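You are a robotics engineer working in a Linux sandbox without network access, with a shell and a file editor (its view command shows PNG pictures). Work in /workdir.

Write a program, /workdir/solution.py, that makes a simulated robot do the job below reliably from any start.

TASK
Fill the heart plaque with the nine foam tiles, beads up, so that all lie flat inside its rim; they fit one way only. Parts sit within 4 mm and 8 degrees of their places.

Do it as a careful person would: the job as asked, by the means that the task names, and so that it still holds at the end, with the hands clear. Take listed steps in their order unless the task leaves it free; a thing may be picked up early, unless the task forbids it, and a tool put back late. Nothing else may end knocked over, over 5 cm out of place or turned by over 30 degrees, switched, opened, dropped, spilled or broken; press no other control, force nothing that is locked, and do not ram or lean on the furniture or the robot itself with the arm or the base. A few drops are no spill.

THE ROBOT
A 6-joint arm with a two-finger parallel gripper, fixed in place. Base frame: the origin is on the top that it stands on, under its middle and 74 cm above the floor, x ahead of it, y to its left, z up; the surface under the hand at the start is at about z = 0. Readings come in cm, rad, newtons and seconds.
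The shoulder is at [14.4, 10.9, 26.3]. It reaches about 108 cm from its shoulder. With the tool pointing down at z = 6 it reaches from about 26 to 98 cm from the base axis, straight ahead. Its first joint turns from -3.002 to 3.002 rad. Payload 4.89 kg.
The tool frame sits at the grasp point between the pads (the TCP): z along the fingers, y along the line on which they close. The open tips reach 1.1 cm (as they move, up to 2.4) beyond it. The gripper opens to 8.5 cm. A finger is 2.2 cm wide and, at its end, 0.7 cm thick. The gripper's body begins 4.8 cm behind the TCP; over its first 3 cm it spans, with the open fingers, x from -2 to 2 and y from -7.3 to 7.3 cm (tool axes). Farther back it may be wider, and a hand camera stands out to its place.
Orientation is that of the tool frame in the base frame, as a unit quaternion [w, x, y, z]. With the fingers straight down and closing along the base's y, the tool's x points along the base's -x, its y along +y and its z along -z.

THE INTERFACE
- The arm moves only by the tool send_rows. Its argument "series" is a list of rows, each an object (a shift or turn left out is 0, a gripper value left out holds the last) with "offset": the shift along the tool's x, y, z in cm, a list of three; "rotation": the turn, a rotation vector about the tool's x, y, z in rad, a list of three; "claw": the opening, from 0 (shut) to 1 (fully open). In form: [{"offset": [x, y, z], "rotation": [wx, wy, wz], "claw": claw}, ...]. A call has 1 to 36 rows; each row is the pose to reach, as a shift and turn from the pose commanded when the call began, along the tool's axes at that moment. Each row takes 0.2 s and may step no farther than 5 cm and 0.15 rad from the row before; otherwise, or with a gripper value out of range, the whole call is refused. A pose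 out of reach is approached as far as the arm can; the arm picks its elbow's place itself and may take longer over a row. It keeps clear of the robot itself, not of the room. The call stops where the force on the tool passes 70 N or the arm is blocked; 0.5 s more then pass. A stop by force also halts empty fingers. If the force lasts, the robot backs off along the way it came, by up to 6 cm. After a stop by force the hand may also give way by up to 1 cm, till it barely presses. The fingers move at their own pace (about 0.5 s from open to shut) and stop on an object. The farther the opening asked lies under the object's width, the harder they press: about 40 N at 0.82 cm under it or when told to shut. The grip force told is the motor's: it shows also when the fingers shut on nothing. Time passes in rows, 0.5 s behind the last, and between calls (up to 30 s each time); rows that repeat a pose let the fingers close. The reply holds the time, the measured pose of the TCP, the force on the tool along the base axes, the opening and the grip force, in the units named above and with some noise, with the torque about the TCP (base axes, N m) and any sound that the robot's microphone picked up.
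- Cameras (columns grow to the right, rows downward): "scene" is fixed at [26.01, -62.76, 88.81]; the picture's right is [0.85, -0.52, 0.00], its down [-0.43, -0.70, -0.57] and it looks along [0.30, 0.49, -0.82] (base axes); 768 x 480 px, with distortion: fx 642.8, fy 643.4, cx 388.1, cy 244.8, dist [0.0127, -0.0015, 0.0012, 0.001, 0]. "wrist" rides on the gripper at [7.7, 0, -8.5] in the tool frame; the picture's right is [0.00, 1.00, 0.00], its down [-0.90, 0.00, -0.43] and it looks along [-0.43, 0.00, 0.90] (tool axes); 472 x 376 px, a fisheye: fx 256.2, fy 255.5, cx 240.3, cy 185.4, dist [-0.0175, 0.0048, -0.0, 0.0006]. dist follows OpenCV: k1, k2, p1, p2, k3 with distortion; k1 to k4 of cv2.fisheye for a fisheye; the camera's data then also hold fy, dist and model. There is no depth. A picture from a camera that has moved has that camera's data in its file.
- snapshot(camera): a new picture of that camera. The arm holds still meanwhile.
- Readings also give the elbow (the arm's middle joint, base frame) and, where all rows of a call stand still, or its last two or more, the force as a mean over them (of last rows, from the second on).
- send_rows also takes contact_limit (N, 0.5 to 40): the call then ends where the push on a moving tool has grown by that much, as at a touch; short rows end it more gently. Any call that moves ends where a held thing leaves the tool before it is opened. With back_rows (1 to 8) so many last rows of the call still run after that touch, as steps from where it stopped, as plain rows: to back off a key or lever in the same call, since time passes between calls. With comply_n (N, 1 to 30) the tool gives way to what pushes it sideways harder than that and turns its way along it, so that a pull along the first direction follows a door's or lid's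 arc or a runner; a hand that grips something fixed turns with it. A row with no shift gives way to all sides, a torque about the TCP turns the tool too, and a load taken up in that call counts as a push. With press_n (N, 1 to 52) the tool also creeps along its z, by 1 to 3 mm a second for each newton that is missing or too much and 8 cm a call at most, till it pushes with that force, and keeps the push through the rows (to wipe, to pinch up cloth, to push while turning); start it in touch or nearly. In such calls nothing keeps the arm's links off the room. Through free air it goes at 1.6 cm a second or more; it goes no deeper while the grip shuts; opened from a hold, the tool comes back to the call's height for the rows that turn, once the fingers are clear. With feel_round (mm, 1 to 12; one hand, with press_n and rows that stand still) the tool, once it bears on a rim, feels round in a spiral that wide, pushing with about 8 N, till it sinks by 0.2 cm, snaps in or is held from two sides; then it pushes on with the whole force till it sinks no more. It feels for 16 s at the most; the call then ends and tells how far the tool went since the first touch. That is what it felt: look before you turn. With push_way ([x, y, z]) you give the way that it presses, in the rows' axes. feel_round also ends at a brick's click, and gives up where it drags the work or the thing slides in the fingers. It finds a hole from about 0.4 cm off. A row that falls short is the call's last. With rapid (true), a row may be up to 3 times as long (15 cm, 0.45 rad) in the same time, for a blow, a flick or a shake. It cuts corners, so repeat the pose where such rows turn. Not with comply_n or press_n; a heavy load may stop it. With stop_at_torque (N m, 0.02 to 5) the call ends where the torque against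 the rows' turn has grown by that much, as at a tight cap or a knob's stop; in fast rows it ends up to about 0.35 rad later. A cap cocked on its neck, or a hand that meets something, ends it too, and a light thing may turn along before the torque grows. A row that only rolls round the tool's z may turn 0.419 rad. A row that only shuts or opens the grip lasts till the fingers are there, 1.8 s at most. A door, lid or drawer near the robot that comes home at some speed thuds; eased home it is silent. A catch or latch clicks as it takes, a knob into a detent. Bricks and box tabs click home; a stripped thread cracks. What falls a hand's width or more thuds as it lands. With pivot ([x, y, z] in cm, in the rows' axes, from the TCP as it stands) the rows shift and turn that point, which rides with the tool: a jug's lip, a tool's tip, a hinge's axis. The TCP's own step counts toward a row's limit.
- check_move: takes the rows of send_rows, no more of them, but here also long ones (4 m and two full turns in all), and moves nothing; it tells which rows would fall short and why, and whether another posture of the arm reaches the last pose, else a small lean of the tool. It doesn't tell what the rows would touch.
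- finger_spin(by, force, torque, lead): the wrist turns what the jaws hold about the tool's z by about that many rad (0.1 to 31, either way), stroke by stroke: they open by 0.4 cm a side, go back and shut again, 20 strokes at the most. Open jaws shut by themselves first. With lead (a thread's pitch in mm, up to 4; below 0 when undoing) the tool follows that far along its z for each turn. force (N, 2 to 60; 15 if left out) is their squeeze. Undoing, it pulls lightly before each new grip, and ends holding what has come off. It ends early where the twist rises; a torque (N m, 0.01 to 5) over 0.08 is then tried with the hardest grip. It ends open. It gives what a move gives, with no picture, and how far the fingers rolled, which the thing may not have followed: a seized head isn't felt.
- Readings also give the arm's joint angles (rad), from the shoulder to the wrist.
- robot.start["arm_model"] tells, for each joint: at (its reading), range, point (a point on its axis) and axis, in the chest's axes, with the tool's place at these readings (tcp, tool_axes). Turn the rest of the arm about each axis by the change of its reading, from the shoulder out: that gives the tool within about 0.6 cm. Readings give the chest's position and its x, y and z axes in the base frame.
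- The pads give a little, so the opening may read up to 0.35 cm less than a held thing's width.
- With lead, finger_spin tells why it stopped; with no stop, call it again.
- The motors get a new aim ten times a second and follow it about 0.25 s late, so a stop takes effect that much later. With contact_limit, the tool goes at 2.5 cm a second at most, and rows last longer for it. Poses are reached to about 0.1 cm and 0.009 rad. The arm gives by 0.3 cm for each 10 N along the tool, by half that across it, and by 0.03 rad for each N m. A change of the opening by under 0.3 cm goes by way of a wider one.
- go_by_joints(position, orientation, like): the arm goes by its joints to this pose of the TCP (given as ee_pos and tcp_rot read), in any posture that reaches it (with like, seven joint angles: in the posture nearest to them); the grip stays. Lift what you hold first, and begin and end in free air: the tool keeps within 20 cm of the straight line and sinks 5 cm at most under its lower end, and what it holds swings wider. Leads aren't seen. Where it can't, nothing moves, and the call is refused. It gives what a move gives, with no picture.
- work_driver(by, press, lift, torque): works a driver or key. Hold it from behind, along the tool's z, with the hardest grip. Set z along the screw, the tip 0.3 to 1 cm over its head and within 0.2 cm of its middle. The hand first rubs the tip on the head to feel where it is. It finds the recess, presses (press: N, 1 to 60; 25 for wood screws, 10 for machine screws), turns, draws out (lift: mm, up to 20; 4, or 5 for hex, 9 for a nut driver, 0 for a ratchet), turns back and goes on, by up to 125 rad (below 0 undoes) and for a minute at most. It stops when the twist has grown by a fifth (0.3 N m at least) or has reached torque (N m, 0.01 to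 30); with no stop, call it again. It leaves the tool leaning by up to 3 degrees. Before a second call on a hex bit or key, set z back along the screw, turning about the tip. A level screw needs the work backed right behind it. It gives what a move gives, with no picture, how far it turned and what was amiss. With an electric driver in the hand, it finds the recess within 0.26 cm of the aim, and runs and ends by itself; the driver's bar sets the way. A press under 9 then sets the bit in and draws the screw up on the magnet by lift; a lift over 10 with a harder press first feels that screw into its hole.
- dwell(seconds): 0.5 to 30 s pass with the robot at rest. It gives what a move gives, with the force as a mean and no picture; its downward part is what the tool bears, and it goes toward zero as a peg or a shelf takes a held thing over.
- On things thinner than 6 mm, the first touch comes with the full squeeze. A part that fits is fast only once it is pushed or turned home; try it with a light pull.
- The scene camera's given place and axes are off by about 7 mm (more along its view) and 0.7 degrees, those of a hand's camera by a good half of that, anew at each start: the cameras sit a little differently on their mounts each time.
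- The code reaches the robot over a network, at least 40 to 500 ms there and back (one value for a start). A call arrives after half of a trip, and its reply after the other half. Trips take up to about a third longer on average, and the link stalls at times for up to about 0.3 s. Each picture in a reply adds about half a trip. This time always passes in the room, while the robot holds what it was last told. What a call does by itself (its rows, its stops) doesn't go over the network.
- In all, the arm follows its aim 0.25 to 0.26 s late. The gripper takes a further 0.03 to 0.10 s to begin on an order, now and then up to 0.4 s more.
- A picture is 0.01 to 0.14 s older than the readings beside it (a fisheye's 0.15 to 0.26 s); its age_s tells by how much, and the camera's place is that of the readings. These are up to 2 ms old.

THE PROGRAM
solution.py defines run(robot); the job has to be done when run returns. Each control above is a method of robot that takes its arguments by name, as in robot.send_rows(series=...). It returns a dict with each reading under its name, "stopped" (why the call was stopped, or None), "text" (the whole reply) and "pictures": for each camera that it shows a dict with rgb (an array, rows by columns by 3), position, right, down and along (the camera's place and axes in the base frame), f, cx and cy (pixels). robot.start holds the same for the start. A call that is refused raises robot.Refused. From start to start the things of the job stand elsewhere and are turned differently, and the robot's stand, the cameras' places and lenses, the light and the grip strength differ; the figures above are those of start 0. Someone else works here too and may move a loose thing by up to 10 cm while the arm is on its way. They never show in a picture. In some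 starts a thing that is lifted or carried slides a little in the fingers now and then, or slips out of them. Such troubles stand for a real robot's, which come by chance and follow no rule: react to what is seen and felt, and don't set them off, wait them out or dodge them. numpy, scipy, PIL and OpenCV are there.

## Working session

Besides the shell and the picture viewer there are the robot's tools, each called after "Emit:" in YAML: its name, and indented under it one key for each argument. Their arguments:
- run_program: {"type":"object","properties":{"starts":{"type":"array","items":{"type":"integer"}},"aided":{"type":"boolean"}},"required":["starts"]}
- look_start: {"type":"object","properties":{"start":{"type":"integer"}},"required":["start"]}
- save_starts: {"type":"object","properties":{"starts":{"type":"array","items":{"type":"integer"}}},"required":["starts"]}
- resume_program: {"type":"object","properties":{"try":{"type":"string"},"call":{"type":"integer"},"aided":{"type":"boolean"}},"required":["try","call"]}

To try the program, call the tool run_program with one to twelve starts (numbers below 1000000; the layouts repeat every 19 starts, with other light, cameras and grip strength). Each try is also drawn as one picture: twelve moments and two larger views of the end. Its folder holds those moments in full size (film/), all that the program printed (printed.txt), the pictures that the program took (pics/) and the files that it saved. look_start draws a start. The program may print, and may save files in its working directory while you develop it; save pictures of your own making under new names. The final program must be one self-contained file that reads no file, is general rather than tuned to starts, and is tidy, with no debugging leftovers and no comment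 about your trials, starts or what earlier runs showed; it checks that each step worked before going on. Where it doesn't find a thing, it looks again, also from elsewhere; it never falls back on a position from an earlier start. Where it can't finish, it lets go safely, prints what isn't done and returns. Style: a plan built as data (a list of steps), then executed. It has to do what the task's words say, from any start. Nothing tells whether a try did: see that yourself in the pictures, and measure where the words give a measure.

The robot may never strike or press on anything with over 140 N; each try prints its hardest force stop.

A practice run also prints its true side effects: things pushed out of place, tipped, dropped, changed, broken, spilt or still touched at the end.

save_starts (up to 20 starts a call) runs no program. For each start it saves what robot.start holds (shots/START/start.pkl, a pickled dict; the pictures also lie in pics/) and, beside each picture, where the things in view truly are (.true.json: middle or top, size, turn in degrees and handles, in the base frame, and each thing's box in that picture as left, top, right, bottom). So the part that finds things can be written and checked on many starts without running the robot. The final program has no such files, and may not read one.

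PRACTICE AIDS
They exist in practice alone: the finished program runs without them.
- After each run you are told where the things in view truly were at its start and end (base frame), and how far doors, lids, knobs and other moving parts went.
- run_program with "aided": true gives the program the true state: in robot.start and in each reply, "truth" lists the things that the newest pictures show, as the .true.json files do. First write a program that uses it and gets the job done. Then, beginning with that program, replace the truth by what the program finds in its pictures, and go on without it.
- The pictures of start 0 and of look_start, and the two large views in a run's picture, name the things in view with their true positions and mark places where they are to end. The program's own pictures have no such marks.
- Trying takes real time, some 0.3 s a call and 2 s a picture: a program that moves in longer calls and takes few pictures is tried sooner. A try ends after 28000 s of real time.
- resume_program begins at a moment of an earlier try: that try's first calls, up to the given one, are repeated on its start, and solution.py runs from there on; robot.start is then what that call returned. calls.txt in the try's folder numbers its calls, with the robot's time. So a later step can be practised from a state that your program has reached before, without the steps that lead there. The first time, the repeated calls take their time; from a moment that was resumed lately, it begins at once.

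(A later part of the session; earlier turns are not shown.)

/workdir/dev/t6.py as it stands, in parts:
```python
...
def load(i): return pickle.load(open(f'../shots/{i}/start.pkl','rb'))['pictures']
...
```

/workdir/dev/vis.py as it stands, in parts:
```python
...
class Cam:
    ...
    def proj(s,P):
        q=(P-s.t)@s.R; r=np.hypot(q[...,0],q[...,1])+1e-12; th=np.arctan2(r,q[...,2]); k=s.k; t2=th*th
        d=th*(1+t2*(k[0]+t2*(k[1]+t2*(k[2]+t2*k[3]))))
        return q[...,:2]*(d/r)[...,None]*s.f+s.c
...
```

View /workdir/tmp/a.png

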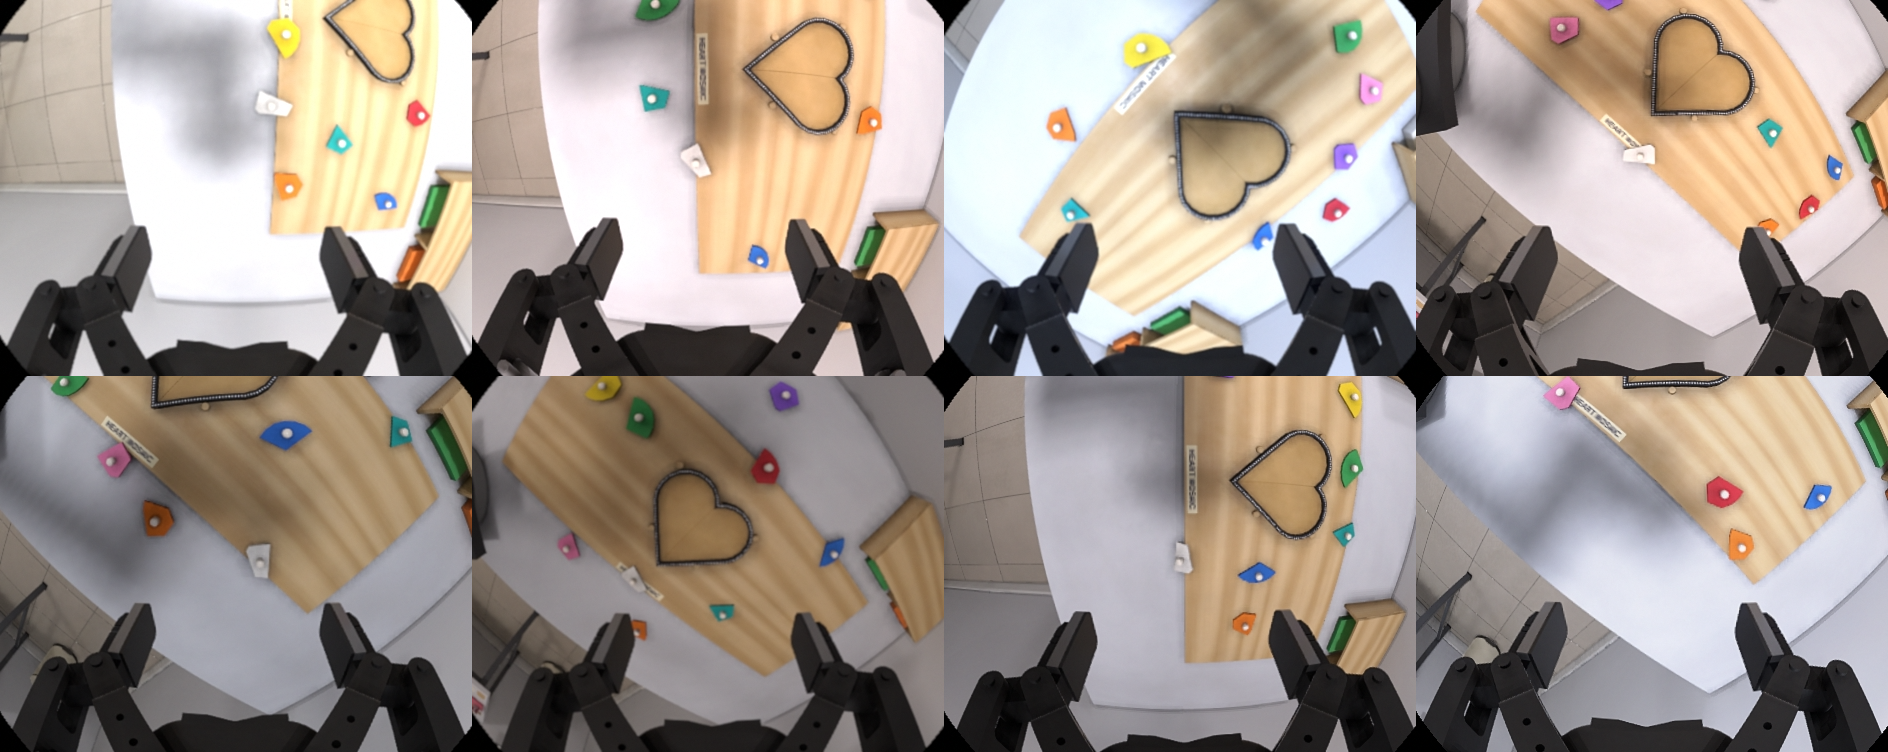

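Emit:
run_program:
  starts: [8,1,6,10,16,2,15]
  aided: true

```text
start 8: the program ran to its end; ended at 25 s after 21 calls; force stops 0; side effects: none; picture: runs/007_start8/film.png
truly, at the start (base frame, cm): foam tile middle [49.8, 41.9, 1.8], turned -26.0 degrees; foam tile middle [39.2, 15.2, 1.8], turned -45.0 degrees; foam tile middle [68.2, 38.4, 1.8], turned 11.0 degrees; foam tile middle [2.4, 31.3, 1.8], turned 17.0 degrees; foam tile middle [64.7, 16.6, 1.8], turned 68.0 degrees; foam tile middle [13.9, 44.6, 1.8], turned 83.0 degrees; foam tile middle [19.9, 35.4, 1.8], turned 136.0 degrees; foam tile middle [55.8, 25.7, 1.8], turned -88.0 degrees; foam tile middle [50.3, 13.6, 1.6], turned -159.0 degrees; heart mosaic board middle [35.5, 30.5, 0.8], turned 0.0 degrees; heart plaque middle [35.5, 30.3, 1.6], turned 0.0 degrees
truly, at the end (base frame, cm): foam tile middle [49.8, 41.9, 1.8], turned -26.0 degrees; foam tile middle [39.2, 15.2, 1.8], turned -45.0 degrees; foam tile middle [68.2, 38.4, 1.8], turned 11.0 degrees; foam tile middle [2.4, 31.3, 1.8], turned 17.0 degrees; foam tile middle [64.7, 16.6, 1.8], turned 68.0 degrees; foam tile middle [13.9, 44.6, 1.8], turned 83.0 degrees; foam tile middle [19.9, 35.4, 1.8], turned 136.0 degrees; foam tile middle [55.8, 25.7, 1.8], turned -88.0 degrees; foam tile middle [50.3, 13.6, 1.6], turned -159.0 degrees; heart mosaic board middle [35.5, 30.5, 0.8], turned 0.0 degrees; heart plaque middle [35.5, 30.3, 1.6], turned 0.0 degrees; green paper pad middle [70.0, 58.5, 0.8], turned 0.0 degrees
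m tile', 'centre': [49.8, 41.9, 1.8], 'size': [4.5, 5.9, 2.0], 'yaw': -26.0, 'tilt': 0, 'foot_top_z': [0.8, 2.9]}, {'name': 'foam tile', 'centre': [39.2, 15.2, 1.8], 'size': [5.1, 6.1, 2.0], 'yaw': -45.0, 'tilt': 0, 'foot_top_z': [0.8, 2.9]}, {'name': 'foam tile', 'centre': [68.2, 38.4, 1.8], 'size': [4.4, 5.9, 2.0], 'yaw': 11.0, 'tilt': 0, 'foot_top_z': [0.8, 2.9]}, {'name': 'foam tile', 'centre': [2.4, 31.3, 1.8], 'size': [4.7, 7.4, 2.0], 'yaw': 17.0, 'tilt': 0, 'foot_top_z': [0.8, 2.9]}, {'name': 'foam tile', 'centre': [64.7, 16.6, 1.8], 'size': [5.6, 5.6, 2.0], 'yaw': 68.0, 'tilt': 0, 'foot_top_z': [0.8, 2.9]}, {'name': 'foam tile', 'centre': [13.9, 44.6, 1.8], 'size': [4.9, 5.1, 2.0], 'yaw': 83.0, 'tilt': 0, 'foot_top_z': [0.8, 2.9]}, {'name': 'foam tile', 'centre': [19.9, 35.4, 1.8], 'size': [5.8, 5.7, 2.0], 'yaw': 136.0, 'tilt': 0, 'foot_top_z': [0.8, 2.9]}, {'name': 'foam tile', 'centre': [55.8, 25.7, 1.8], 'size': [5.1, 5.4, 2.0], 'yaw': -88.0, 'tilt': 0, 'foot_top_z': [0.8, 2.9]}, {'name': 'foam tile', 'centre': [50.3, 13.6, 1.6], 'size': [5.1, 5.8, 2.0], 'yaw': -159.0, 'tilt': 14, 'foot_top_z': [-0.2, 3.5]}, {'name': 'heart mosaic board', 'centre': [35.5, 30.5, 0.8], 'size': [80.0, 32.0, 1.6], 'yaw': 0.0, 'tilt': 0, 'foot_top_z': [0.0, 1.6]}, {'name': 'heart plaque', 'centre': [35.5, 30.3, 1.6], 'size': [18.8, 17.7, 1.5], 'yaw': 0.0, 'tilt': 0, 'foot_top_z': [0.8, 2.3]}], 'pictures': {}}
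move [38.16 31.89 30.  ] err [-0.136  0.046 -0.14 ] [ 0.0005 -0.0019 -0.0006] None 2.8 8.5 [-0.5, 0.0, -1.1]
move [38.66 27.67  8.  ] err [-0.048 -0.076  0.01 ] [-0.0001  0.0028  0.004 ] None 7.1 8.5 [-0.5, -0.1, -0.4]
move [36.81 27.14  8.  ] err [ 0.012 -0.07   0.11 ] [-0.0022  0.0011  0.0003] None 10.4 8.5 [0.3, 0.7, -0.2]
move [33.86 34.41  8.  ] err [-0.146 -0.071  0.01 ] [0.0017 0.0011 0.0033] None 13.8 8.5 [0.5, 0.3, 0.5]
move [35.75 34.1   8.  ] err [ 0.037  0.003 -0.03 ] [-0.0015 -0.0006 -0.0006] None 17.1 8.5 [-0.1, -0.1, 0.5]
move [35.75 34.1  14.  ] err [ 0.057 -0.087  0.06 ] [-0.0018 -0.0005  0.0012] None 18.2 8.5 [-0.2, 0.3, 0.2]
move [35.5 30.5 14. ] err [ 0.05 -0.07  0.11] [ 0.001   0.0017 -0.0028] None 19.6 8.5 [0.8, -0.1, -0.3]
move [42.9  22.05 28.  ] err [-0.36 -0.12 -0.04] [ 0.      0.     -0.0003] None 21.4 8.5 [0.0, 0.0, -0.1]
move [47.26 19.58  9.  ] err [-0.184 -0.042 -0.05 ] [ 0.      0.     -0.0003] None 23.6 8.5 [0.3, 0.3, 0.4]
move [53.28 17.62  9.  ] err [-0.036 -0.078 -0.03 ] [ 0.      0.     -0.0003] None 25.3 8.5 [0.3, 0.1, 0.0]

start 1: the program ran to its end; ended at 28 s after 21 calls; force stops 0; side effects: none; picture: runs/007_start1/film.png
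truly, at the start (base frame, cm): foam tile middle [33.2, 62.6, 1.8], turned -20.0 degrees; foam tile middle [-15.8, 48.4, 1.8], turned -10.0 degrees; foam tile middle [32.3, 80.8, 1.8], turned -105.0 degrees; foam tile middle [-5.8, 45.0, 1.8], turned -37.0 degrees; foam tile middle [42.0, 66.0, 1.8], turned 54.0 degrees; foam tile middle [-2.6, 61.3, 1.8], turned 157.0 degrees; foam tile middle [16.5, 37.7, 1.8], turned -105.0 degrees; foam tile middle [-8.6, 54.5, 1.8], turned -135.0 degrees; foam tile middle [4.5, 79.2, 1.0], turned 53.0 degrees; heart plaque middle [10.8, 53.6, 1.6], turned 45.0 degrees; heart mosaic board middle [10.6, 53.7, 0.8], turned 45.0 degrees
truly, at the end (base frame, cm): foam tile middle [33.2, 62.6, 1.8], turned -20.0 degrees; foam tile middle [-15.8, 48.4, 1.8], turned -10.0 degrees; foam tile middle [32.3, 80.8, 1.8], turned -105.0 degrees; foam tile middle [-5.8, 45.0, 1.8], turned -37.0 degrees; foam tile middle [42.0, 66.0, 1.8], turned 54.0 degrees; foam tile middle [-2.6, 61.3, 1.8], turned 157.0 degrees; foam tile middle [16.5, 37.7, 1.8], turned -105.0 degrees; foam tile middle [-8.6, 54.5, 1.8], turned -135.0 degrees; foam tile middle [4.5, 79.2, 1.0], turned 53.0 degrees; green paper pad middle [15.2, 97.9, 0.8], turned 46.0 degrees; heart plaque middle [10.8, 53.6, 1.6], turned 45.0 degrees; heart mosaic board middle [10.6, 53.7, 0.8], turned 45.0 degrees; orange paper pad middle [27.2, 110.0, 1.3], turned 46.0 degrees
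ile', 'centre': [33.2, 62.6, 1.8], 'size': [4.5, 5.9, 2.0], 'yaw': -20.0, 'tilt': 0, 'foot_top_z': [0.8, 2.9]}, {'name': 'foam tile', 'centre': [-15.8, 48.4, 1.8], 'size': [5.1, 6.1, 2.0], 'yaw': -10.0, 'tilt': 0, 'foot_top_z': [0.8, 2.9]}, {'name': 'foam tile', 'centre': [32.3, 80.8, 1.8], 'size': [4.4, 5.9, 2.0], 'yaw': -105.0, 'tilt': 0, 'foot_top_z': [0.8, 2.9]}, {'name': 'foam tile', 'centre': [-5.8, 45.0, 1.8], 'size': [4.7, 7.4, 2.0], 'yaw': -37.0, 'tilt': 0, 'foot_top_z': [0.8, 2.9]}, {'name': 'foam tile', 'centre': [42.0, 66.0, 1.8], 'size': [5.6, 5.6, 2.0], 'yaw': 54.0, 'tilt': 0, 'foot_top_z': [0.8, 2.9]}, {'name': 'foam tile', 'centre': [-2.6, 61.3, 1.8], 'size': [4.9, 5.1, 2.0], 'yaw': 157.0, 'tilt': 0, 'foot_top_z': [0.8, 2.9]}, {'name': 'foam tile', 'centre': [16.5, 37.7, 1.8], 'size': [5.8, 5.7, 2.0], 'yaw': -105.0, 'tilt': 0, 'foot_top_z': [0.8, 2.9]}, {'name': 'foam tile', 'centre': [-8.6, 54.5, 1.8], 'size': [5.1, 5.4, 2.0], 'yaw': -135.0, 'tilt': 0, 'foot_top_z': [0.8, 2.9]}, {'name': 'foam tile', 'centre': [4.5, 79.2, 1.0], 'size': [5.1, 5.8, 2.0], 'yaw': 53.0, 'tilt': 0, 'foot_top_z': [0.0, 2.1]}, {'name': 'heart plaque', 'centre': [10.8, 53.6, 1.6], 'size': [18.8, 17.7, 1.5], 'yaw': 45.0, 'tilt': 0, 'foot_top_z': [0.8, 2.3]}, {'name': 'heart mosaic board', 'centre': [10.6, 53.7, 0.8], 'size': [80.0, 32.0, 1.6], 'yaw': 45.0, 'tilt': 0, 'foot_top_z': [0.0, 1.6]}], 'pictures': {}}
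move [11.59 56.53 30.  ] err [ 0.034  0.007 -0.05 ] [ 0.0016  0.0012 -0.0018] None 3.4 8.49 [0.8, 0.1, 0.3]
move [14.84 53.79  8.  ] err [ 0.068 -0.061  0.   ] [-0.0007 -0.0019 -0.0004] None 7.8 8.49 [1.0, -0.4, 0.2]
move [13.85 52.14  8.  ] err [ 0.088 -0.012  0.04 ] [0.0006 0.0022 0.0003] None 11.2 8.49 [-0.7, 0.4, 0.1]
move [ 6.73 55.43  8.  ] err [ 0.004 -0.081  0.04 ] [-0.0044  0.0006 -0.0042] None 14.8 8.49 [0.4, 0.3, 0.1]
move [ 8.33 56.5   8.  ] err [ 0.084 -0.018  0.02 ] [-0.0017  0.0025 -0.0036] None 18.2 8.49 [0.4, 0.4, -0.2]
move [ 8.33 56.5  14.  ] err [-0.026 -0.018  0.   ] [ 0.0003  0.0026 -0.0033] None 19.4 8.49 [-0.9, 0.0, -1.6]
move [10.6 53.7 14. ] err [-0.04 -0.01 -0.04] [0.0026 0.0036 0.    ] None 20.9 8.49 [0.3, 0.5, 0.5]
move [ 7.55 66.45 28.  ] err [ 0.01 -0.11 -0.06] [0.     0.     0.0004] None 22.9 8.49 [0.3, -0.7, -0.3]
move [-1.88 77.13  9.  ] err [-0.008 -0.044 -0.09 ] [0.     0.     0.0004] None 25.5 8.49 [-0.7, -0.4, 0.9]
move [ 1.   82.77  9.  ] err [-0.065 -0.046 -0.08 ] [0.     0.     0.0004] None 27.4 8.49 [-0.4, -0.1, -0.1]

start 6: the program ran to its end; ended at 35 s after 21 calls; force stops 0; side effects: none; picture: runs/007_start6/film.png
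truly, at the start (base frame, cm): foam tile middle [77.6, -13.2, 1.8], turned 97.0 degrees; foam tile middle [44.4, 14.1, 1.8], turned -127.0 degrees; foam tile middle [82.4, -34.1, 1.8], turned 87.0 degrees; foam tile middle [41.7, -0.7, 1.8], turned -159.0 degrees; foam tile middle [40.1, -18.3, 1.8], turned 9.0 degrees; foam tile middle [67.9, 2.6, 1.0], turned 66.0 degrees; foam tile middle [30.4, 14.8, 1.8], turned 65.0 degrees; foam tile middle [55.4, 9.6, 1.8], turned 172.0 degrees; foam tile middle [45.5, -33.1, 1.0], turned 68.0 degrees; white paper pad middle [49.1, 33.6, 1.5], turned -46.0 degrees; heart plaque middle [53.6, -10.8, 1.6], turned -45.0 degrees; heart mosaic board middle [53.7, -10.6, 0.8], turned -45.0 degrees; blue paper pad middle [37.1, 45.6, 1.1], turned -46.0 degrees
truly, at the end (base frame, cm): foam tile middle [77.6, -13.2, 1.8], turned 97.0 degrees; foam tile middle [44.4, 14.1, 1.8], turned -127.0 degrees; foam tile middle [82.4, -34.1, 1.8], turned 87.0 degrees; foam tile middle [41.7, -0.7, 1.8], turned -159.0 degrees; foam tile middle [40.1, -18.3, 1.8], turned 9.0 degrees; foam tile middle [67.9, 2.6, 1.0], turned 66.0 degrees; foam tile middle [30.4, 14.8, 1.8], turned 65.0 degrees; foam tile middle [45.5, -33.1, 1.0], turned 68.0 degrees; heart mosaic board middle [53.7, -10.6, 0.8], turned -45.0 degrees; heart plaque middle [53.6, -10.8, 1.6], turned -45.0 degrees
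 5.9, 2.0], 'yaw': 87.0, 'tilt': 0, 'foot_top_z': [0.8, 2.9]}, {'name': 'foam tile', 'centre': [41.7, -0.7, 1.8], 'size': [4.7, 7.4, 2.0], 'yaw': -159.0, 'tilt': 0, 'foot_top_z': [0.8, 2.9]}, {'name': 'foam tile', 'centre': [40.1, -18.3, 1.8], 'size': [5.6, 5.6, 2.0], 'yaw': 9.0, 'tilt': 0, 'foot_top_z': [0.8, 2.9]}, {'name': 'foam tile', 'centre': [67.9, 2.6, 1.0], 'size': [4.9, 5.1, 2.0], 'yaw': 66.0, 'tilt': 0, 'foot_top_z': [0.0, 2.1]}, {'name': 'foam tile', 'centre': [30.4, 14.8, 1.8], 'size': [5.8, 5.7, 2.0], 'yaw': 65.0, 'tilt': 0, 'foot_top_z': [0.8, 2.9]}, {'name': 'foam tile', 'centre': [55.4, 9.6, 1.8], 'size': [5.1, 5.4, 2.0], 'yaw': 172.0, 'tilt': 0, 'foot_top_z': [0.8, 2.9]}, {'name': 'foam tile', 'centre': [45.5, -33.1, 1.0], 'size': [5.1, 5.8, 2.0], 'yaw': 68.0, 'tilt': 0, 'foot_top_z': [0.0, 2.1]}, {'name': 'white paper pad', 'centre': [49.1, 33.6, 1.5], 'size': [10.5, 14.8, 3.0], 'yaw': -46.0, 'tilt': 0, 'foot_top_z': [0.0, 3.0]}, {'name': 'heart plaque', 'centre': [53.6, -10.8, 1.6], 'size': [18.8, 17.7, 1.5], 'yaw': -45.0, 'tilt': 0, 'foot_top_z': [0.8, 2.3]}, {'name': 'heart mosaic board', 'centre': [53.7, -10.6, 0.8], 'size': [80.0, 32.0, 1.6], 'yaw': -45.0, 'tilt': 0, 'foot_top_z': [0.0, 1.6]}, {'name': 'blue paper pad', 'centre': [37.1, 45.6, 1.1], 'size': [10.5, 14.8, 2.2], 'yaw': -46.0, 'tilt': 0, 'foot_top_z': [0.0, 2.2]}], 'pictures': {}}
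move [ 56.34 -12.02  30.  ] err [-0.311  0.093  0.06 ] [-0.001  -0.0039  0.0034] None 4.0 8.53 [-0.6, -0.9, 0.3]
move [ 53.12 -14.8    8.  ] err [-0.146  0.082  0.03 ] [-0.0006  0.0019  0.    ] None 9.2 8.53 [1.1, 0.2, -1.2]
move [ 51.65 -13.56   8.  ] err [0.025 0.003 0.05 ] [-0.0008 -0.0006 -0.0025] None 13.4 8.53 [0.5, -0.4, -0.9]
move [56.02 -7.05  8.  ] err [-0.044 -0.089  0.1  ] [ 0.0004 -0.004   0.0006] None 17.8 8.53 [-0.7, 0.1, 0.7]
move [56.82 -8.8   8.  ] err [-0.014 -0.031  0.04 ] [-0.0024  0.0001 -0.0007] None 22.0 8.53 [0.4, 0.3, 0.3]
move [56.82 -8.8  14.  ] err [-0.064  0.049  0.21 ] [-0.001  -0.0013 -0.0004] None 24.0 8.53 [-0.3, -0.3, 0.0]
move [ 53.7 -10.6  14. ] err [-0.09  0.02  0.1 ] [-0.001   0.0017 -0.0051] None 25.8 8.53 [0.5, -0.3, -0.2]
move [ 49.6  -21.85  28.  ] err [-0.1  -0.04  0.1 ] [-0.0006  0.0019 -0.0002] None 28.1 8.53 [-0.1, 0.0, 0.5]
move [ 48.69 -27.2    9.  ] err [-0.07   0.069 -0.1  ] [-0.0006  0.0019 -0.0002] None 31.3 8.53 [0.7, 0.2, -0.2]
move [ 50.5  -33.26   9.  ] err [-0.177  0.01  -0.3  ] [-0.0006  0.0019 -0.0002] None 34.0 8.53 [-0.8, -0.5, 0.1]

start 10: the program ran to its end; ended at 27 s after 21 calls; force stops 0; side effects: none; picture: runs/007_start10/film.png
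truly, at the start (base frame, cm): foam tile middle [84.7, 39.1, 1.8], turned -40.0 degrees; foam tile middle [33.0, 43.4, 1.8], turned -35.0 degrees; foam tile middle [67.1, 27.7, 1.8], turned -140.0 degrees; foam tile middle [46.3, 44.2, 1.8], turned -119.0 degrees; foam tile middle [78.6, 27.1, 1.8], turned -140.0 degrees; foam tile middle [31.6, 20.2, 1.8], turned 13.0 degrees; foam tile middle [23.1, 39.8, 1.8], turned -123.0 degrees; foam tile middle [58.6, 44.9, 1.8], turned -16.0 degrees; foam tile middle [64.0, 13.6, 1.5], turned -51.0 degrees; heart plaque middle [50.5, 30.3, 1.6], turned 0.0 degrees; heart mosaic board middle [50.5, 30.5, 0.8], turned 0.0 degrees
truly, at the end (base frame, cm): foam tile middle [84.7, 39.1, 1.8], turned -40.0 degrees; foam tile middle [33.0, 43.4, 1.8], turned -35.0 degrees; foam tile middle [67.1, 27.7, 1.8], turned -140.0 degrees; foam tile middle [46.3, 44.2, 1.8], turned -119.0 degrees; foam tile middle [78.6, 27.1, 1.8], turned -140.0 degrees; foam tile middle [31.6, 20.2, 1.8], turned 13.0 degrees; foam tile middle [23.1, 39.8, 1.8], turned -123.0 degrees; foam tile middle [58.6, 44.9, 1.8], turned -16.0 degrees; foam tile middle [64.0, 13.6, 1.5], turned -51.0 degrees; heart mosaic board middle [50.5, 30.5, 0.8], turned 0.0 degrees; heart plaque middle [50.5, 30.3, 1.6], turned 0.0 degrees
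e': [84.7, 39.1, 1.8], 'size': [4.5, 5.9, 2.0], 'yaw': -40.0, 'tilt': 0, 'foot_top_z': [0.8, 2.9]}, {'name': 'foam tile', 'centre': [33.0, 43.4, 1.8], 'size': [5.1, 6.1, 2.0], 'yaw': -35.0, 'tilt': 0, 'foot_top_z': [0.8, 2.9]}, {'name': 'foam tile', 'centre': [67.1, 27.7, 1.8], 'size': [4.4, 5.9, 2.0], 'yaw': -140.0, 'tilt': 0, 'foot_top_z': [0.8, 2.9]}, {'name': 'foam tile', 'centre': [46.3, 44.2, 1.8], 'size': [4.7, 7.4, 2.0], 'yaw': -119.0, 'tilt': 0, 'foot_top_z': [0.8, 2.9]}, {'name': 'foam tile', 'centre': [78.6, 27.1, 1.8], 'size': [5.6, 5.6, 2.0], 'yaw': -140.0, 'tilt': 0, 'foot_top_z': [0.8, 2.9]}, {'name': 'foam tile', 'centre': [31.6, 20.2, 1.8], 'size': [4.9, 5.1, 2.0], 'yaw': 13.0, 'tilt': 0, 'foot_top_z': [0.8, 2.9]}, {'name': 'foam tile', 'centre': [23.1, 39.8, 1.8], 'size': [5.8, 5.7, 2.0], 'yaw': -123.0, 'tilt': 0, 'foot_top_z': [0.8, 2.9]}, {'name': 'foam tile', 'centre': [58.6, 44.9, 1.8], 'size': [5.1, 5.4, 2.0], 'yaw': -16.0, 'tilt': 0, 'foot_top_z': [0.8, 2.9]}, {'name': 'foam tile', 'centre': [64.0, 13.6, 1.5], 'size': [5.1, 5.8, 2.0], 'yaw': -51.0, 'tilt': 26, 'foot_top_z': [-1.1, 4.1]}, {'name': 'heart plaque', 'centre': [50.5, 30.3, 1.6], 'size': [18.8, 17.7, 1.5], 'yaw': 0.0, 'tilt': 0, 'foot_top_z': [0.8, 2.3]}, {'name': 'heart mosaic board', 'centre': [50.5, 30.5, 0.8], 'size': [80.0, 32.0, 1.6], 'yaw': 0.0, 'tilt': 0, 'foot_top_z': [0.0, 1.6]}], 'pictures': {}}
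move [53.32 31.53 30.  ] err [-0.186  0.066 -0.18 ] [ 0.0023 -0.0016 -0.0001] None 2.4 8.52 [-0.3, 0.0, -0.6]
move [53.26 27.28  8.  ] err [ 0.011 -0.047  0.05 ] [0.0001 0.0028 0.0039] None 6.9 8.52 [-0.6, -0.2, -0.6]
move [51.36 27.    8.  ] err [-0.016 -0.018  0.06 ] [0.0009 0.0014 0.0026] None 10.3 8.52 [0.5, 0.4, -0.5]
move [49.38 34.59  8.  ] err [-0.083  0.007  0.04 ] [-0.0007 -0.0027  0.0027] None 14.0 8.52 [-0.2, -0.3, 0.0]
move [51.22 34.03  8.  ] err [-0.023  0.058 -0.04 ] [ 0.0018  0.0014 -0.0008] None 17.5 8.52 [-0.2, -1.1, 1.1]
move [51.22 34.03 14.  ] err [ 0.117 -0.002 -0.15 ] [ 0.0018  0.0014 -0.0008] None 18.8 8.52 [0.2, 0.2, -0.1]
move [50.5 30.5 14. ] err [0.04 0.05 0.  ] [-0.0023 -0.0033 -0.0028] None 20.2 8.52 [0.3, 0.0, 0.0]
move [57.25 22.05 28.  ] err [ 0.08 -0.12 -0.07] [ 0.     -0.0028 -0.0015] None 22.1 8.52 [1.4, -0.8, -0.5]
move [60.97 19.59  9.  ] err [ 0.076 -0.187 -0.01 ] [ 0.     -0.0028 -0.0015] None 24.5 8.52 [0.3, -0.8, 0.5]
move [66.98 17.61  9.  ] err [ 0.138 -0.023 -0.03 ] [ 0.     -0.0028 -0.0015] None 26.4 8.52 [0.4, -0.1, -0.1]

start 16: the program ran to its end; ended at 38 s after 29 calls; force stops 0; side effects: none; picture: runs/007_start16/film.png
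truly, at the start (base frame, cm): foam tile middle [3.4, 69.8, 1.7], turned 63.0 degrees; foam tile middle [-11.9, 43.4, 1.8], turned -127.0 degrees; foam tile middle [18.3, 83.6, 1.8], turned -90.0 degrees; foam tile middle [-5.4, 49.5, 1.8], turned 89.0 degrees; foam tile middle [37.4, 44.7, 1.0], turned -139.0 degrees; foam tile middle [-9.0, 72.6, 1.0], turned 42.0 degrees; foam tile middle [16.9, 32.6, 1.0], turned 140.0 degrees; foam tile middle [31.0, 62.7, 1.8], turned -41.0 degrees; foam tile middle [23.7, 46.2, 1.8], turned 153.0 degrees; heart plaque middle [14.3, 57.1, 1.6], turned 45.0 degrees; heart mosaic board middle [14.1, 57.3, 0.8], turned 45.0 degrees
truly, at the end (base frame, cm): foam tile middle [-11.9, 43.4, 1.8], turned -127.0 degrees; foam tile middle [18.3, 83.6, 1.8], turned -90.0 degrees; foam tile middle [-5.4, 49.5, 1.8], turned 89.0 degrees; foam tile middle [37.4, 44.7, 1.0], turned -139.0 degrees; foam tile middle [16.9, 32.6, 1.0], turned 140.0 degrees; foam tile middle [31.0, 62.7, 1.8], turned -41.0 degrees; foam tile middle [23.7, 46.2, 1.8], turned 153.0 degrees; heart mosaic board middle [14.1, 57.3, 0.8], turned 45.0 degrees; heart plaque middle [14.3, 57.1, 1.6], turned 45.0 degrees
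ze': [5.6, 5.6, 2.0], 'yaw': -139.0, 'tilt': 0, 'foot_top_z': [0.0, 2.1]}, {'name': 'foam tile', 'centre': [-9.0, 72.6, 1.0], 'size': [4.9, 5.1, 2.0], 'yaw': 42.0, 'tilt': 0, 'foot_top_z': [0.0, 2.1]}, {'name': 'foam tile', 'centre': [16.9, 32.6, 1.0], 'size': [5.8, 5.7, 2.0], 'yaw': 140.0, 'tilt': 0, 'foot_top_z': [0.0, 2.1]}, {'name': 'foam tile', 'centre': [31.0, 62.7, 1.8], 'size': [5.1, 5.4, 2.0], 'yaw': -41.0, 'tilt': 0, 'foot_top_z': [0.8, 2.9]}, {'name': 'foam tile', 'centre': [23.7, 46.2, 1.8], 'size': [5.1, 5.8, 2.0], 'yaw': 153.0, 'tilt': 0, 'foot_top_z': [0.8, 2.9]}, {'name': 'heart plaque', 'centre': [14.3, 57.1, 1.6], 'size': [18.8, 17.7, 1.5], 'yaw': 45.0, 'tilt': 0, 'foot_top_z': [0.8, 2.3]}, {'name': 'heart mosaic board', 'centre': [14.1, 57.3, 0.8], 'size': [80.0, 32.0, 1.6], 'yaw': 45.0, 'tilt': 0, 'foot_top_z': [0.0, 1.6]}], 'pictures': {}}
move [15.19 60.09 30.  ] err [-0.021  0.026  0.08 ] [-0.0028  0.0005 -0.0003] None 3.5 8.51 [0.0, 0.0, 0.1]
move [18.34 57.23  8.  ] err [ 0.098  0.078 -0.01 ] [-0.0008 -0.0018 -0.0014] None 8.0 8.51 [0.3, -0.2, -0.7]
move [17.29 55.62  8.  ] err [-0.031 -0.061  0.06 ] [ 0.004  -0.0006 -0.0002] None 11.5 8.51 [0.1, 0.3, 0.0]
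move [10.29 59.17  8.  ] err [-0.004 -0.035  0.02 ] [ 0.      0.     -0.0011] None 15.2 8.51 [-0.8, -0.2, -0.2]
move [11.93 60.18  8.  ] err [-0.043 -0.091 -0.01 ] [0.0032 0.0007 0.0023] None 18.7 8.51 [0.4, -0.7, -0.3]
move [11.93 60.18 14.  ] err [ 0.087 -0.061  0.   ] [0.0032 0.0007 0.0023] None 20.0 8.51 [-1.1, -0.2, -1.1]
move [14.1 57.3 14. ] err [-0.04 -0.05 -0.01] [ 0.0007  0.0039 -0.0009] None 21.6 8.51 [-0.8, -0.1, -0.7]
move [ 8.75 63.55 28.  ] err [ 0.04 -0.22  0.1 ] [-0.0018  0.0021 -0.001 ] None 23.6 8.51 [0.1, -1.6, 0.3]
move [-2.99 67.76  9.  ] err [-0.128 -0.053  0.13 ] [ 0.0002  0.002  -0.001 ] None 26.3 8.51 [-0.3, -0.2, -0.9]
move [-0.09 73.38  9.  ] err [0.048 0.108 0.12 ] [ 0.0002  0.002  -0.001 ] None 28.2 8.51 [-0.2, 0.3, -0.1]
move [-0.09 73.38 14.  ] err [0.178 0.048 0.19 ] [ 0.0002  0.002  -0.001 ] None 29.6 8.51 [0.6, 0.5, -0.7]
move [14.1 57.3 14. ] err [-0.1  -0.07 -0.14] [ 0.0016 -0.0023 -0.0032] None 31.2 8.51 [1.2, 0.7, -0.2]
move [18.9  51.75 28.  ] err [ 0.   -0.15  0.04] [ 0.0013 -0.0025  0.0042] None 33.1 8.51 [0.3, 0.3, 0.1]
move [17.09 47.37  9.  ] err [-0.014  0.021  0.01 ] [ 0.0013 -0.0025  0.0042] None 35.6 8.51 [-0.2, -0.2, 0.2]
move [22.28 50.99  9.  ] err [ 0.122  0.037 -0.12 ] [ 0.0013 -0.0025  0.0042] None 37.5 8.51 [0.8, 0.0, -0.8]

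start 2: the program ran to its end; ended at 59 s after 37 calls; force stops 0; side effects: none; picture: runs/007_start2/film.png
truly, at the start (base frame, cm): foam tile middle [64.2, 5.1, 1.0], turned -21.0 degrees; foam tile middle [38.8, -28.2, 1.5], turned 34.0 degrees; foam tile middle [68.9, -8.9, 1.6], turned 122.0 degrees; foam tile middle [33.7, 1.7, 1.8], turned 39.0 degrees; foam tile middle [48.8, -41.1, 1.0], turned -118.0 degrees; foam tile middle [53.3, 3.5, 1.8], turned -58.0 degrees; foam tile middle [41.3, 6.8, 1.8], turned -145.0 degrees; foam tile middle [63.9, -41.5, 1.8], turned 153.0 degrees; foam tile middle [75.2, -46.2, 1.8], turned 170.0 degrees; heart plaque middle [53.6, -17.8, 1.6], turned -45.0 degrees; heart mosaic board middle [53.7, -17.7, 0.8], turned -45.0 degrees
truly, at the end (base frame, cm): foam tile middle [64.2, 5.1, 1.0], turned -21.0 degrees; foam tile middle [38.8, -28.2, 1.5], turned 34.0 degrees; foam tile middle [68.9, -8.9, 1.6], turned 122.0 degrees; foam tile middle [33.7, 1.7, 1.8], turned 39.0 degrees; foam tile middle [48.8, -41.1, 1.0], turned -118.0 degrees; foam tile middle [53.3, 3.5, 1.8], turned -58.0 degrees; foam tile middle [41.3, 6.8, 1.8], turned -145.0 degrees; foam tile middle [63.9, -41.5, 1.8], turned 153.0 degrees; foam tile middle [75.2, -46.2, 1.8], turned 170.0 degrees; green paper pad middle [97.9, -22.3, 0.8], turned -45.0 degrees; orange paper pad middle [110.0, -34.3, 1.3], turned -44.0 degrees; heart plaque middle [53.6, -17.8, 1.6], turned -45.0 degrees; heart mosaic board middle [53.7, -17.7, 0.8], turned -45.0 degrees
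}, {'name': 'heart plaque', 'centre': [53.6, -17.8, 1.6], 'size': [18.8, 17.7, 1.5], 'yaw': -45.0, 'tilt': 0, 'foot_top_z': [0.8, 2.3]}, {'name': 'heart mosaic board', 'centre': [53.7, -17.7, 0.8], 'size': [80.0, 32.0, 1.6], 'yaw': -45.0, 'tilt': 0, 'foot_top_z': [0.0, 1.6]}], 'pictures': {}}
move [ 56.14 -19.44  30.  ] err [-0.072 -0.017 -0.01 ] [ 0.      0.     -0.0003] None 3.6 8.54 [-0.3, -0.7, -0.9]
move [ 52.59 -21.8    8.  ] err [ 0.035  0.046 -0.03 ] [0.0039 0.001  0.0002] None 8.8 8.54 [-0.1, -0.9, 0.5]
move [ 51.29 -20.38   8.  ] err [-0.051  0.022  0.   ] [-0.0037 -0.0001  0.003 ] None 13.0 8.54 [-0.1, 0.6, 0.2]
move [ 56.45 -14.47   8.  ] err [ 0.01  -0.021  0.03 ] [ 0.      0.     -0.0022] None 17.4 8.54 [-0.4, 0.1, 0.6]
move [ 57.02 -16.3    8.  ] err [ 0.045  0.025 -0.01 ] [-0.0035  0.0014 -0.0014] None 21.6 8.54 [-0.1, 0.0, -0.1]
move [ 57.02 -16.3   14.  ] err [ 0.075 -0.055  0.03 ] [-0.0023 -0.0001 -0.0013] None 23.5 8.54 [-0.1, 0.0, 1.0]
move [ 53.7 -17.7  14. ] err [-0.03  0.04 -0.07] [ 0.0018  0.0009 -0.0005] None 25.3 8.54 [0.3, 0.6, -0.4]
move [ 46.25 -22.95  28.  ] err [ 0.02  0.03 -0.23] [-0.0019 -0.0005 -0.0006] None 27.4 8.54 [-0.3, -0.1, -0.7]
move [ 42.36 -22.52   9.  ] err [ 0.008  0.266 -0.08 ] [-0.0019 -0.0005 -0.0006] None 30.6 8.54 [-0.1, 0.4, 0.5]
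move [ 43.78 -28.68   9.  ] err [-0.107  0.1   -0.1  ] [-0.0019 -0.0005 -0.0006] None 33.2 8.54 [0.9, 0.3, 0.3]
move [ 43.78 -28.68  14.  ] err [-0.047 -0.01   0.15 ] [-0.0019 -0.0005 -0.0006] None 35.1 8.54 [-0.3, -0.3, 0.4]
move [ 53.7 -17.7  14. ] err [-0.19  0.05  0.13] [-0.0054  0.0017  0.0012] None 37.0 8.54 [0.6, 0.5, 0.5]
move [ 61.3 -13.3  28. ] err [-0.1   0.08 -0.09] [0.0016 0.0011 0.0013] None 39.2 8.54 [-0.1, 0.3, 0.7]
move [68.15 -2.23  9.  ] err [ 0.046  0.043 -0.09 ] [0.     0.     0.0013] None 42.6 8.54 [-0.6, -0.4, -0.4]
move [73.1  -6.18  9.  ] err [-0.086  0.131 -0.19 ] [0.     0.     0.0013] None 45.1 8.54 [1.1, 0.8, -0.3]
move [73.1  -6.18 14.  ] err [-0.126  0.051  0.04 ] [0.     0.     0.0013] None 47.3 8.54 [0.3, -0.8, -0.6]
move [ 53.7 -17.7  14. ] err [-0.04  0.01 -0.15] [-0.0009 -0.0027  0.003 ] None 49.4 8.54 [-0.1, 0.2, -0.8]
move [ 64.45 -31.95  28.  ] err [-0.08  0.02 -0.09] [0.0029 0.0034 0.0026] None 52.0 8.54 [-0.8, 0.0, -1.0]
move [ 77.09 -39.76   9.  ] err [ 0.015 -0.255 -0.04 ] [0.0029 0.0034 0.0026] None 55.4 8.54 [0.3, -1.1, 0.2]
move [ 80.12 -45.32   9.  ] err [-0.182 -0.252 -0.12 ] [0.0029 0.0034 0.0026] None 57.9 8.54 [-0.4, -0.5, 0.1]

start 15: the program ran to its end; ended at 25 s after 21 calls; force stops 0; side effects: none; picture: runs/007_start15/film.png
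truly, at the start (base frame, cm): foam tile middle [79.0, 37.6, 1.8], turned -11.0 degrees; foam tile middle [17.4, 27.7, 1.8], turned 119.0 degrees; foam tile middle [80.4, 26.8, 1.8], turned -26.0 degrees; foam tile middle [34.8, 9.0, 1.0], turned 8.0 degrees; foam tile middle [52.4, 44.5, 1.8], turned 155.0 degrees; foam tile middle [27.8, 19.1, 1.8], turned 141.0 degrees; foam tile middle [26.8, 41.7, 1.8], turned -116.0 degrees; foam tile middle [49.4, 8.0, 1.0], turned -57.0 degrees; foam tile middle [59.9, 14.9, 1.8], turned 155.0 degrees; heart plaque middle [45.5, 30.3, 1.6], turned 0.0 degrees; heart mosaic board middle [45.5, 30.5, 0.8], turned 0.0 degrees
truly, at the end (base frame, cm): foam tile middle [79.0, 37.6, 1.8], turned -11.0 degrees; foam tile middle [17.4, 27.7, 1.8], turned 119.0 degrees; foam tile middle [80.4, 26.8, 1.8], turned -26.0 degrees; foam tile middle [34.8, 9.0, 1.0], turned 8.0 degrees; foam tile middle [52.4, 44.5, 1.8], turned 155.0 degrees; foam tile middle [27.8, 19.1, 1.8], turned 141.0 degrees; foam tile middle [26.8, 41.7, 1.8], turned -116.0 degrees; foam tile middle [49.4, 8.0, 1.0], turned -57.0 degrees; foam tile middle [59.9, 14.9, 1.8], turned 155.0 degrees; heart mosaic board middle [45.5, 30.5, 0.8], turned 0.0 degrees; heart plaque middle [45.5, 30.3, 1.6], turned 0.0 degrees; green paper pad middle [80.0, 58.5, 0.8], turned 0.0 degrees
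[{'name': 'foam tile', 'centre': [79.0, 37.6, 1.8], 'size': [4.5, 5.9, 2.0], 'yaw': -11.0, 'tilt': 0, 'foot_top_z': [0.8, 2.9]}, {'name': 'foam tile', 'centre': [17.4, 27.7, 1.8], 'size': [5.1, 6.1, 2.0], 'yaw': 119.0, 'tilt': 0, 'foot_top_z': [0.8, 2.9]}, {'name': 'foam tile', 'centre': [80.4, 26.8, 1.8], 'size': [4.4, 5.9, 2.0], 'yaw': -26.0, 'tilt': 0, 'foot_top_z': [0.8, 2.9]}, {'name': 'foam tile', 'centre': [34.8, 9.0, 1.0], 'size': [4.7, 7.4, 2.0], 'yaw': 8.0, 'tilt': 0, 'foot_top_z': [0.0, 2.1]}, {'name': 'foam tile', 'centre': [52.4, 44.5, 1.8], 'size': [5.6, 5.6, 2.0], 'yaw': 155.0, 'tilt': 0, 'foot_top_z': [0.8, 2.9]}, {'name': 'foam tile', 'centre': [27.8, 19.1, 1.8], 'size': [4.9, 5.1, 2.0], 'yaw': 141.0, 'tilt': 0, 'foot_top_z': [0.8, 2.9]}, {'name': 'foam tile', 'centre': [26.8, 41.7, 1.8], 'size': [5.8, 5.7, 2.0], 'yaw': -116.0, 'tilt': 0, 'foot_top_z': [0.8, 2.9]}, {'name': 'foam tile', 'centre': [49.4, 8.0, 1.0], 'size': [5.1, 5.4, 2.0], 'yaw': -57.0, 'tilt': 0, 'foot_top_z': [0.0, 2.1]}, {'name': 'foam tile', 'centre': [59.9, 14.9, 1.8], 'size': [5.1, 5.8, 2.0], 'yaw': 155.0, 'tilt': 0, 'foot_top_z': [0.8, 2.9]}, {'name': 'heart plaque', 'centre': [45.5, 30.3, 1.6], 'size': [18.8, 17.7, 1.5], 'yaw': 0.0, 'tilt': 0, 'foot_top_z': [0.8, 2.3]}, {'name': 'heart mosaic board', 'centre': [45.5, 30.5, 0.8], 'size': [80.0, 32.0, 1.6], 'yaw': 0.0, 'tilt': 0, 'foot_top_z': [0.0, 1.6]}], 'pictures': {}}
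move [48.28 31.63 30.  ] err [ 0.003 -0.134  0.07 ] [ 0.0043 -0.0012  0.0008] None 2.2 8.54 [0.8, -0.5, -0.5]
move [48.37 27.38  8.  ] err [-0.013 -0.108  0.07 ] [-0.0014  0.0014  0.0018] None 6.5 8.54 [-0.2, 0.3, -0.2]
move [46.48 27.03  8.  ] err [-0.072 -0.021  0.   ] [0.0002 0.0027 0.0017] None 9.7 8.54 [0.2, -0.3, 0.1]
move [44.24 34.55  8.  ] err [0.043 0.02  0.02 ] [ 0.      0.     -0.0011] None 13.2 8.54 [-0.1, 0.4, 0.4]
move [46.1  34.06  8.  ] err [-0.015 -0.096  0.   ] [0.0005 0.002  0.0021] None 16.5 8.54 [0.1, 0.3, 0.2]
move [46.1  34.06 14.  ] err [-0.015  0.074  0.12 ] [0.0005 0.002  0.0021] None 17.6 8.54 [0.1, -0.3, -0.2]
move [45.5 30.5 14. ] err [-0.08  0.    0.16] [-0.0005  0.0028 -0.0027] None 19.0 8.54 [0.4, -0.1, 0.2]
move [52.7 22.7 28. ] err [-0.16 -0.28  0.12] [0.0028 0.     0.0023] None 20.8 8.54 [0.3, 0.2, -0.2]
move [56.73 20.81  9.  ] err [ 0.031 -0.091  0.21 ] [0.0028 0.     0.0023] None 23.1 8.54 [-0.1, -0.2, -0.6]
move [62.78 18.98  9.  ] err [0.016 0.005 0.09 ] [0.0028 0.     0.0023] None 24.8 8.54 [0.3, -1.1, 0.3]
```

```bash
cd /workdir/dev; head -3 ../runs/007_start8/printed.txt | sed "s/'truth.*//"; python3 -c "
from vis import *
sel=[]
for n in (8,1,6,10,16,15):
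    s,log=pickle.load(open(f'../runs/007_start{n}/log.pkl','rb'))
    T=s['truth']; t=[t for t in T if t['name']=='foam tile'][8]
    for l in log[-3:]:
        c=Cam(l[1]['pictures']['wrist']); x,y=c.proj(np.array(t['centre'])).astype(int); h=65
        im=cv2.getRectSubPix(np.ascontiguousarray(c.rgb[...,::-1]),(130,130),(float(x),float(y)))
        sel.append(cv2.resize(im,(320,320),interpolation=cv2.INTER_CUBIC))
cv2.imwrite('../tmp/a.png',np.vstack([np.hstack(sel[j:j+6]) for j in (0,6,12)]))
"
```

```text
{'stopped': None, 'text': 'every row is in reach', 'every row is in reach': '', 
{'stopped': None, 'text': 'would fall short: row 2 (row 2: joint 3 at its end (1 is at the shoulder); short by 40.3 cm and 0.0 rad; no clear posture reaches the last pose from here)', 'would fall short': 'row 2 (row 2: joint 3 at its end (1 is at the shoulder); short by 40.3 cm and 0.0 rad; no clear posture reaches the last pose from here)', 
{'stopped': None, 'text': 'would fall short: row 2 (row 2: joint 6 at its end (1 is at the shoulder); short by 0.1 cm and 2.827 rad; another posture of the arm reaches the last pose)', 'would fall short': 'row 2 (row 2: joint 6 at its end (1 is at the shoulder); short by 0.1 cm and 2.827 rad; another posture of the arm reaches the last pose)', 
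```

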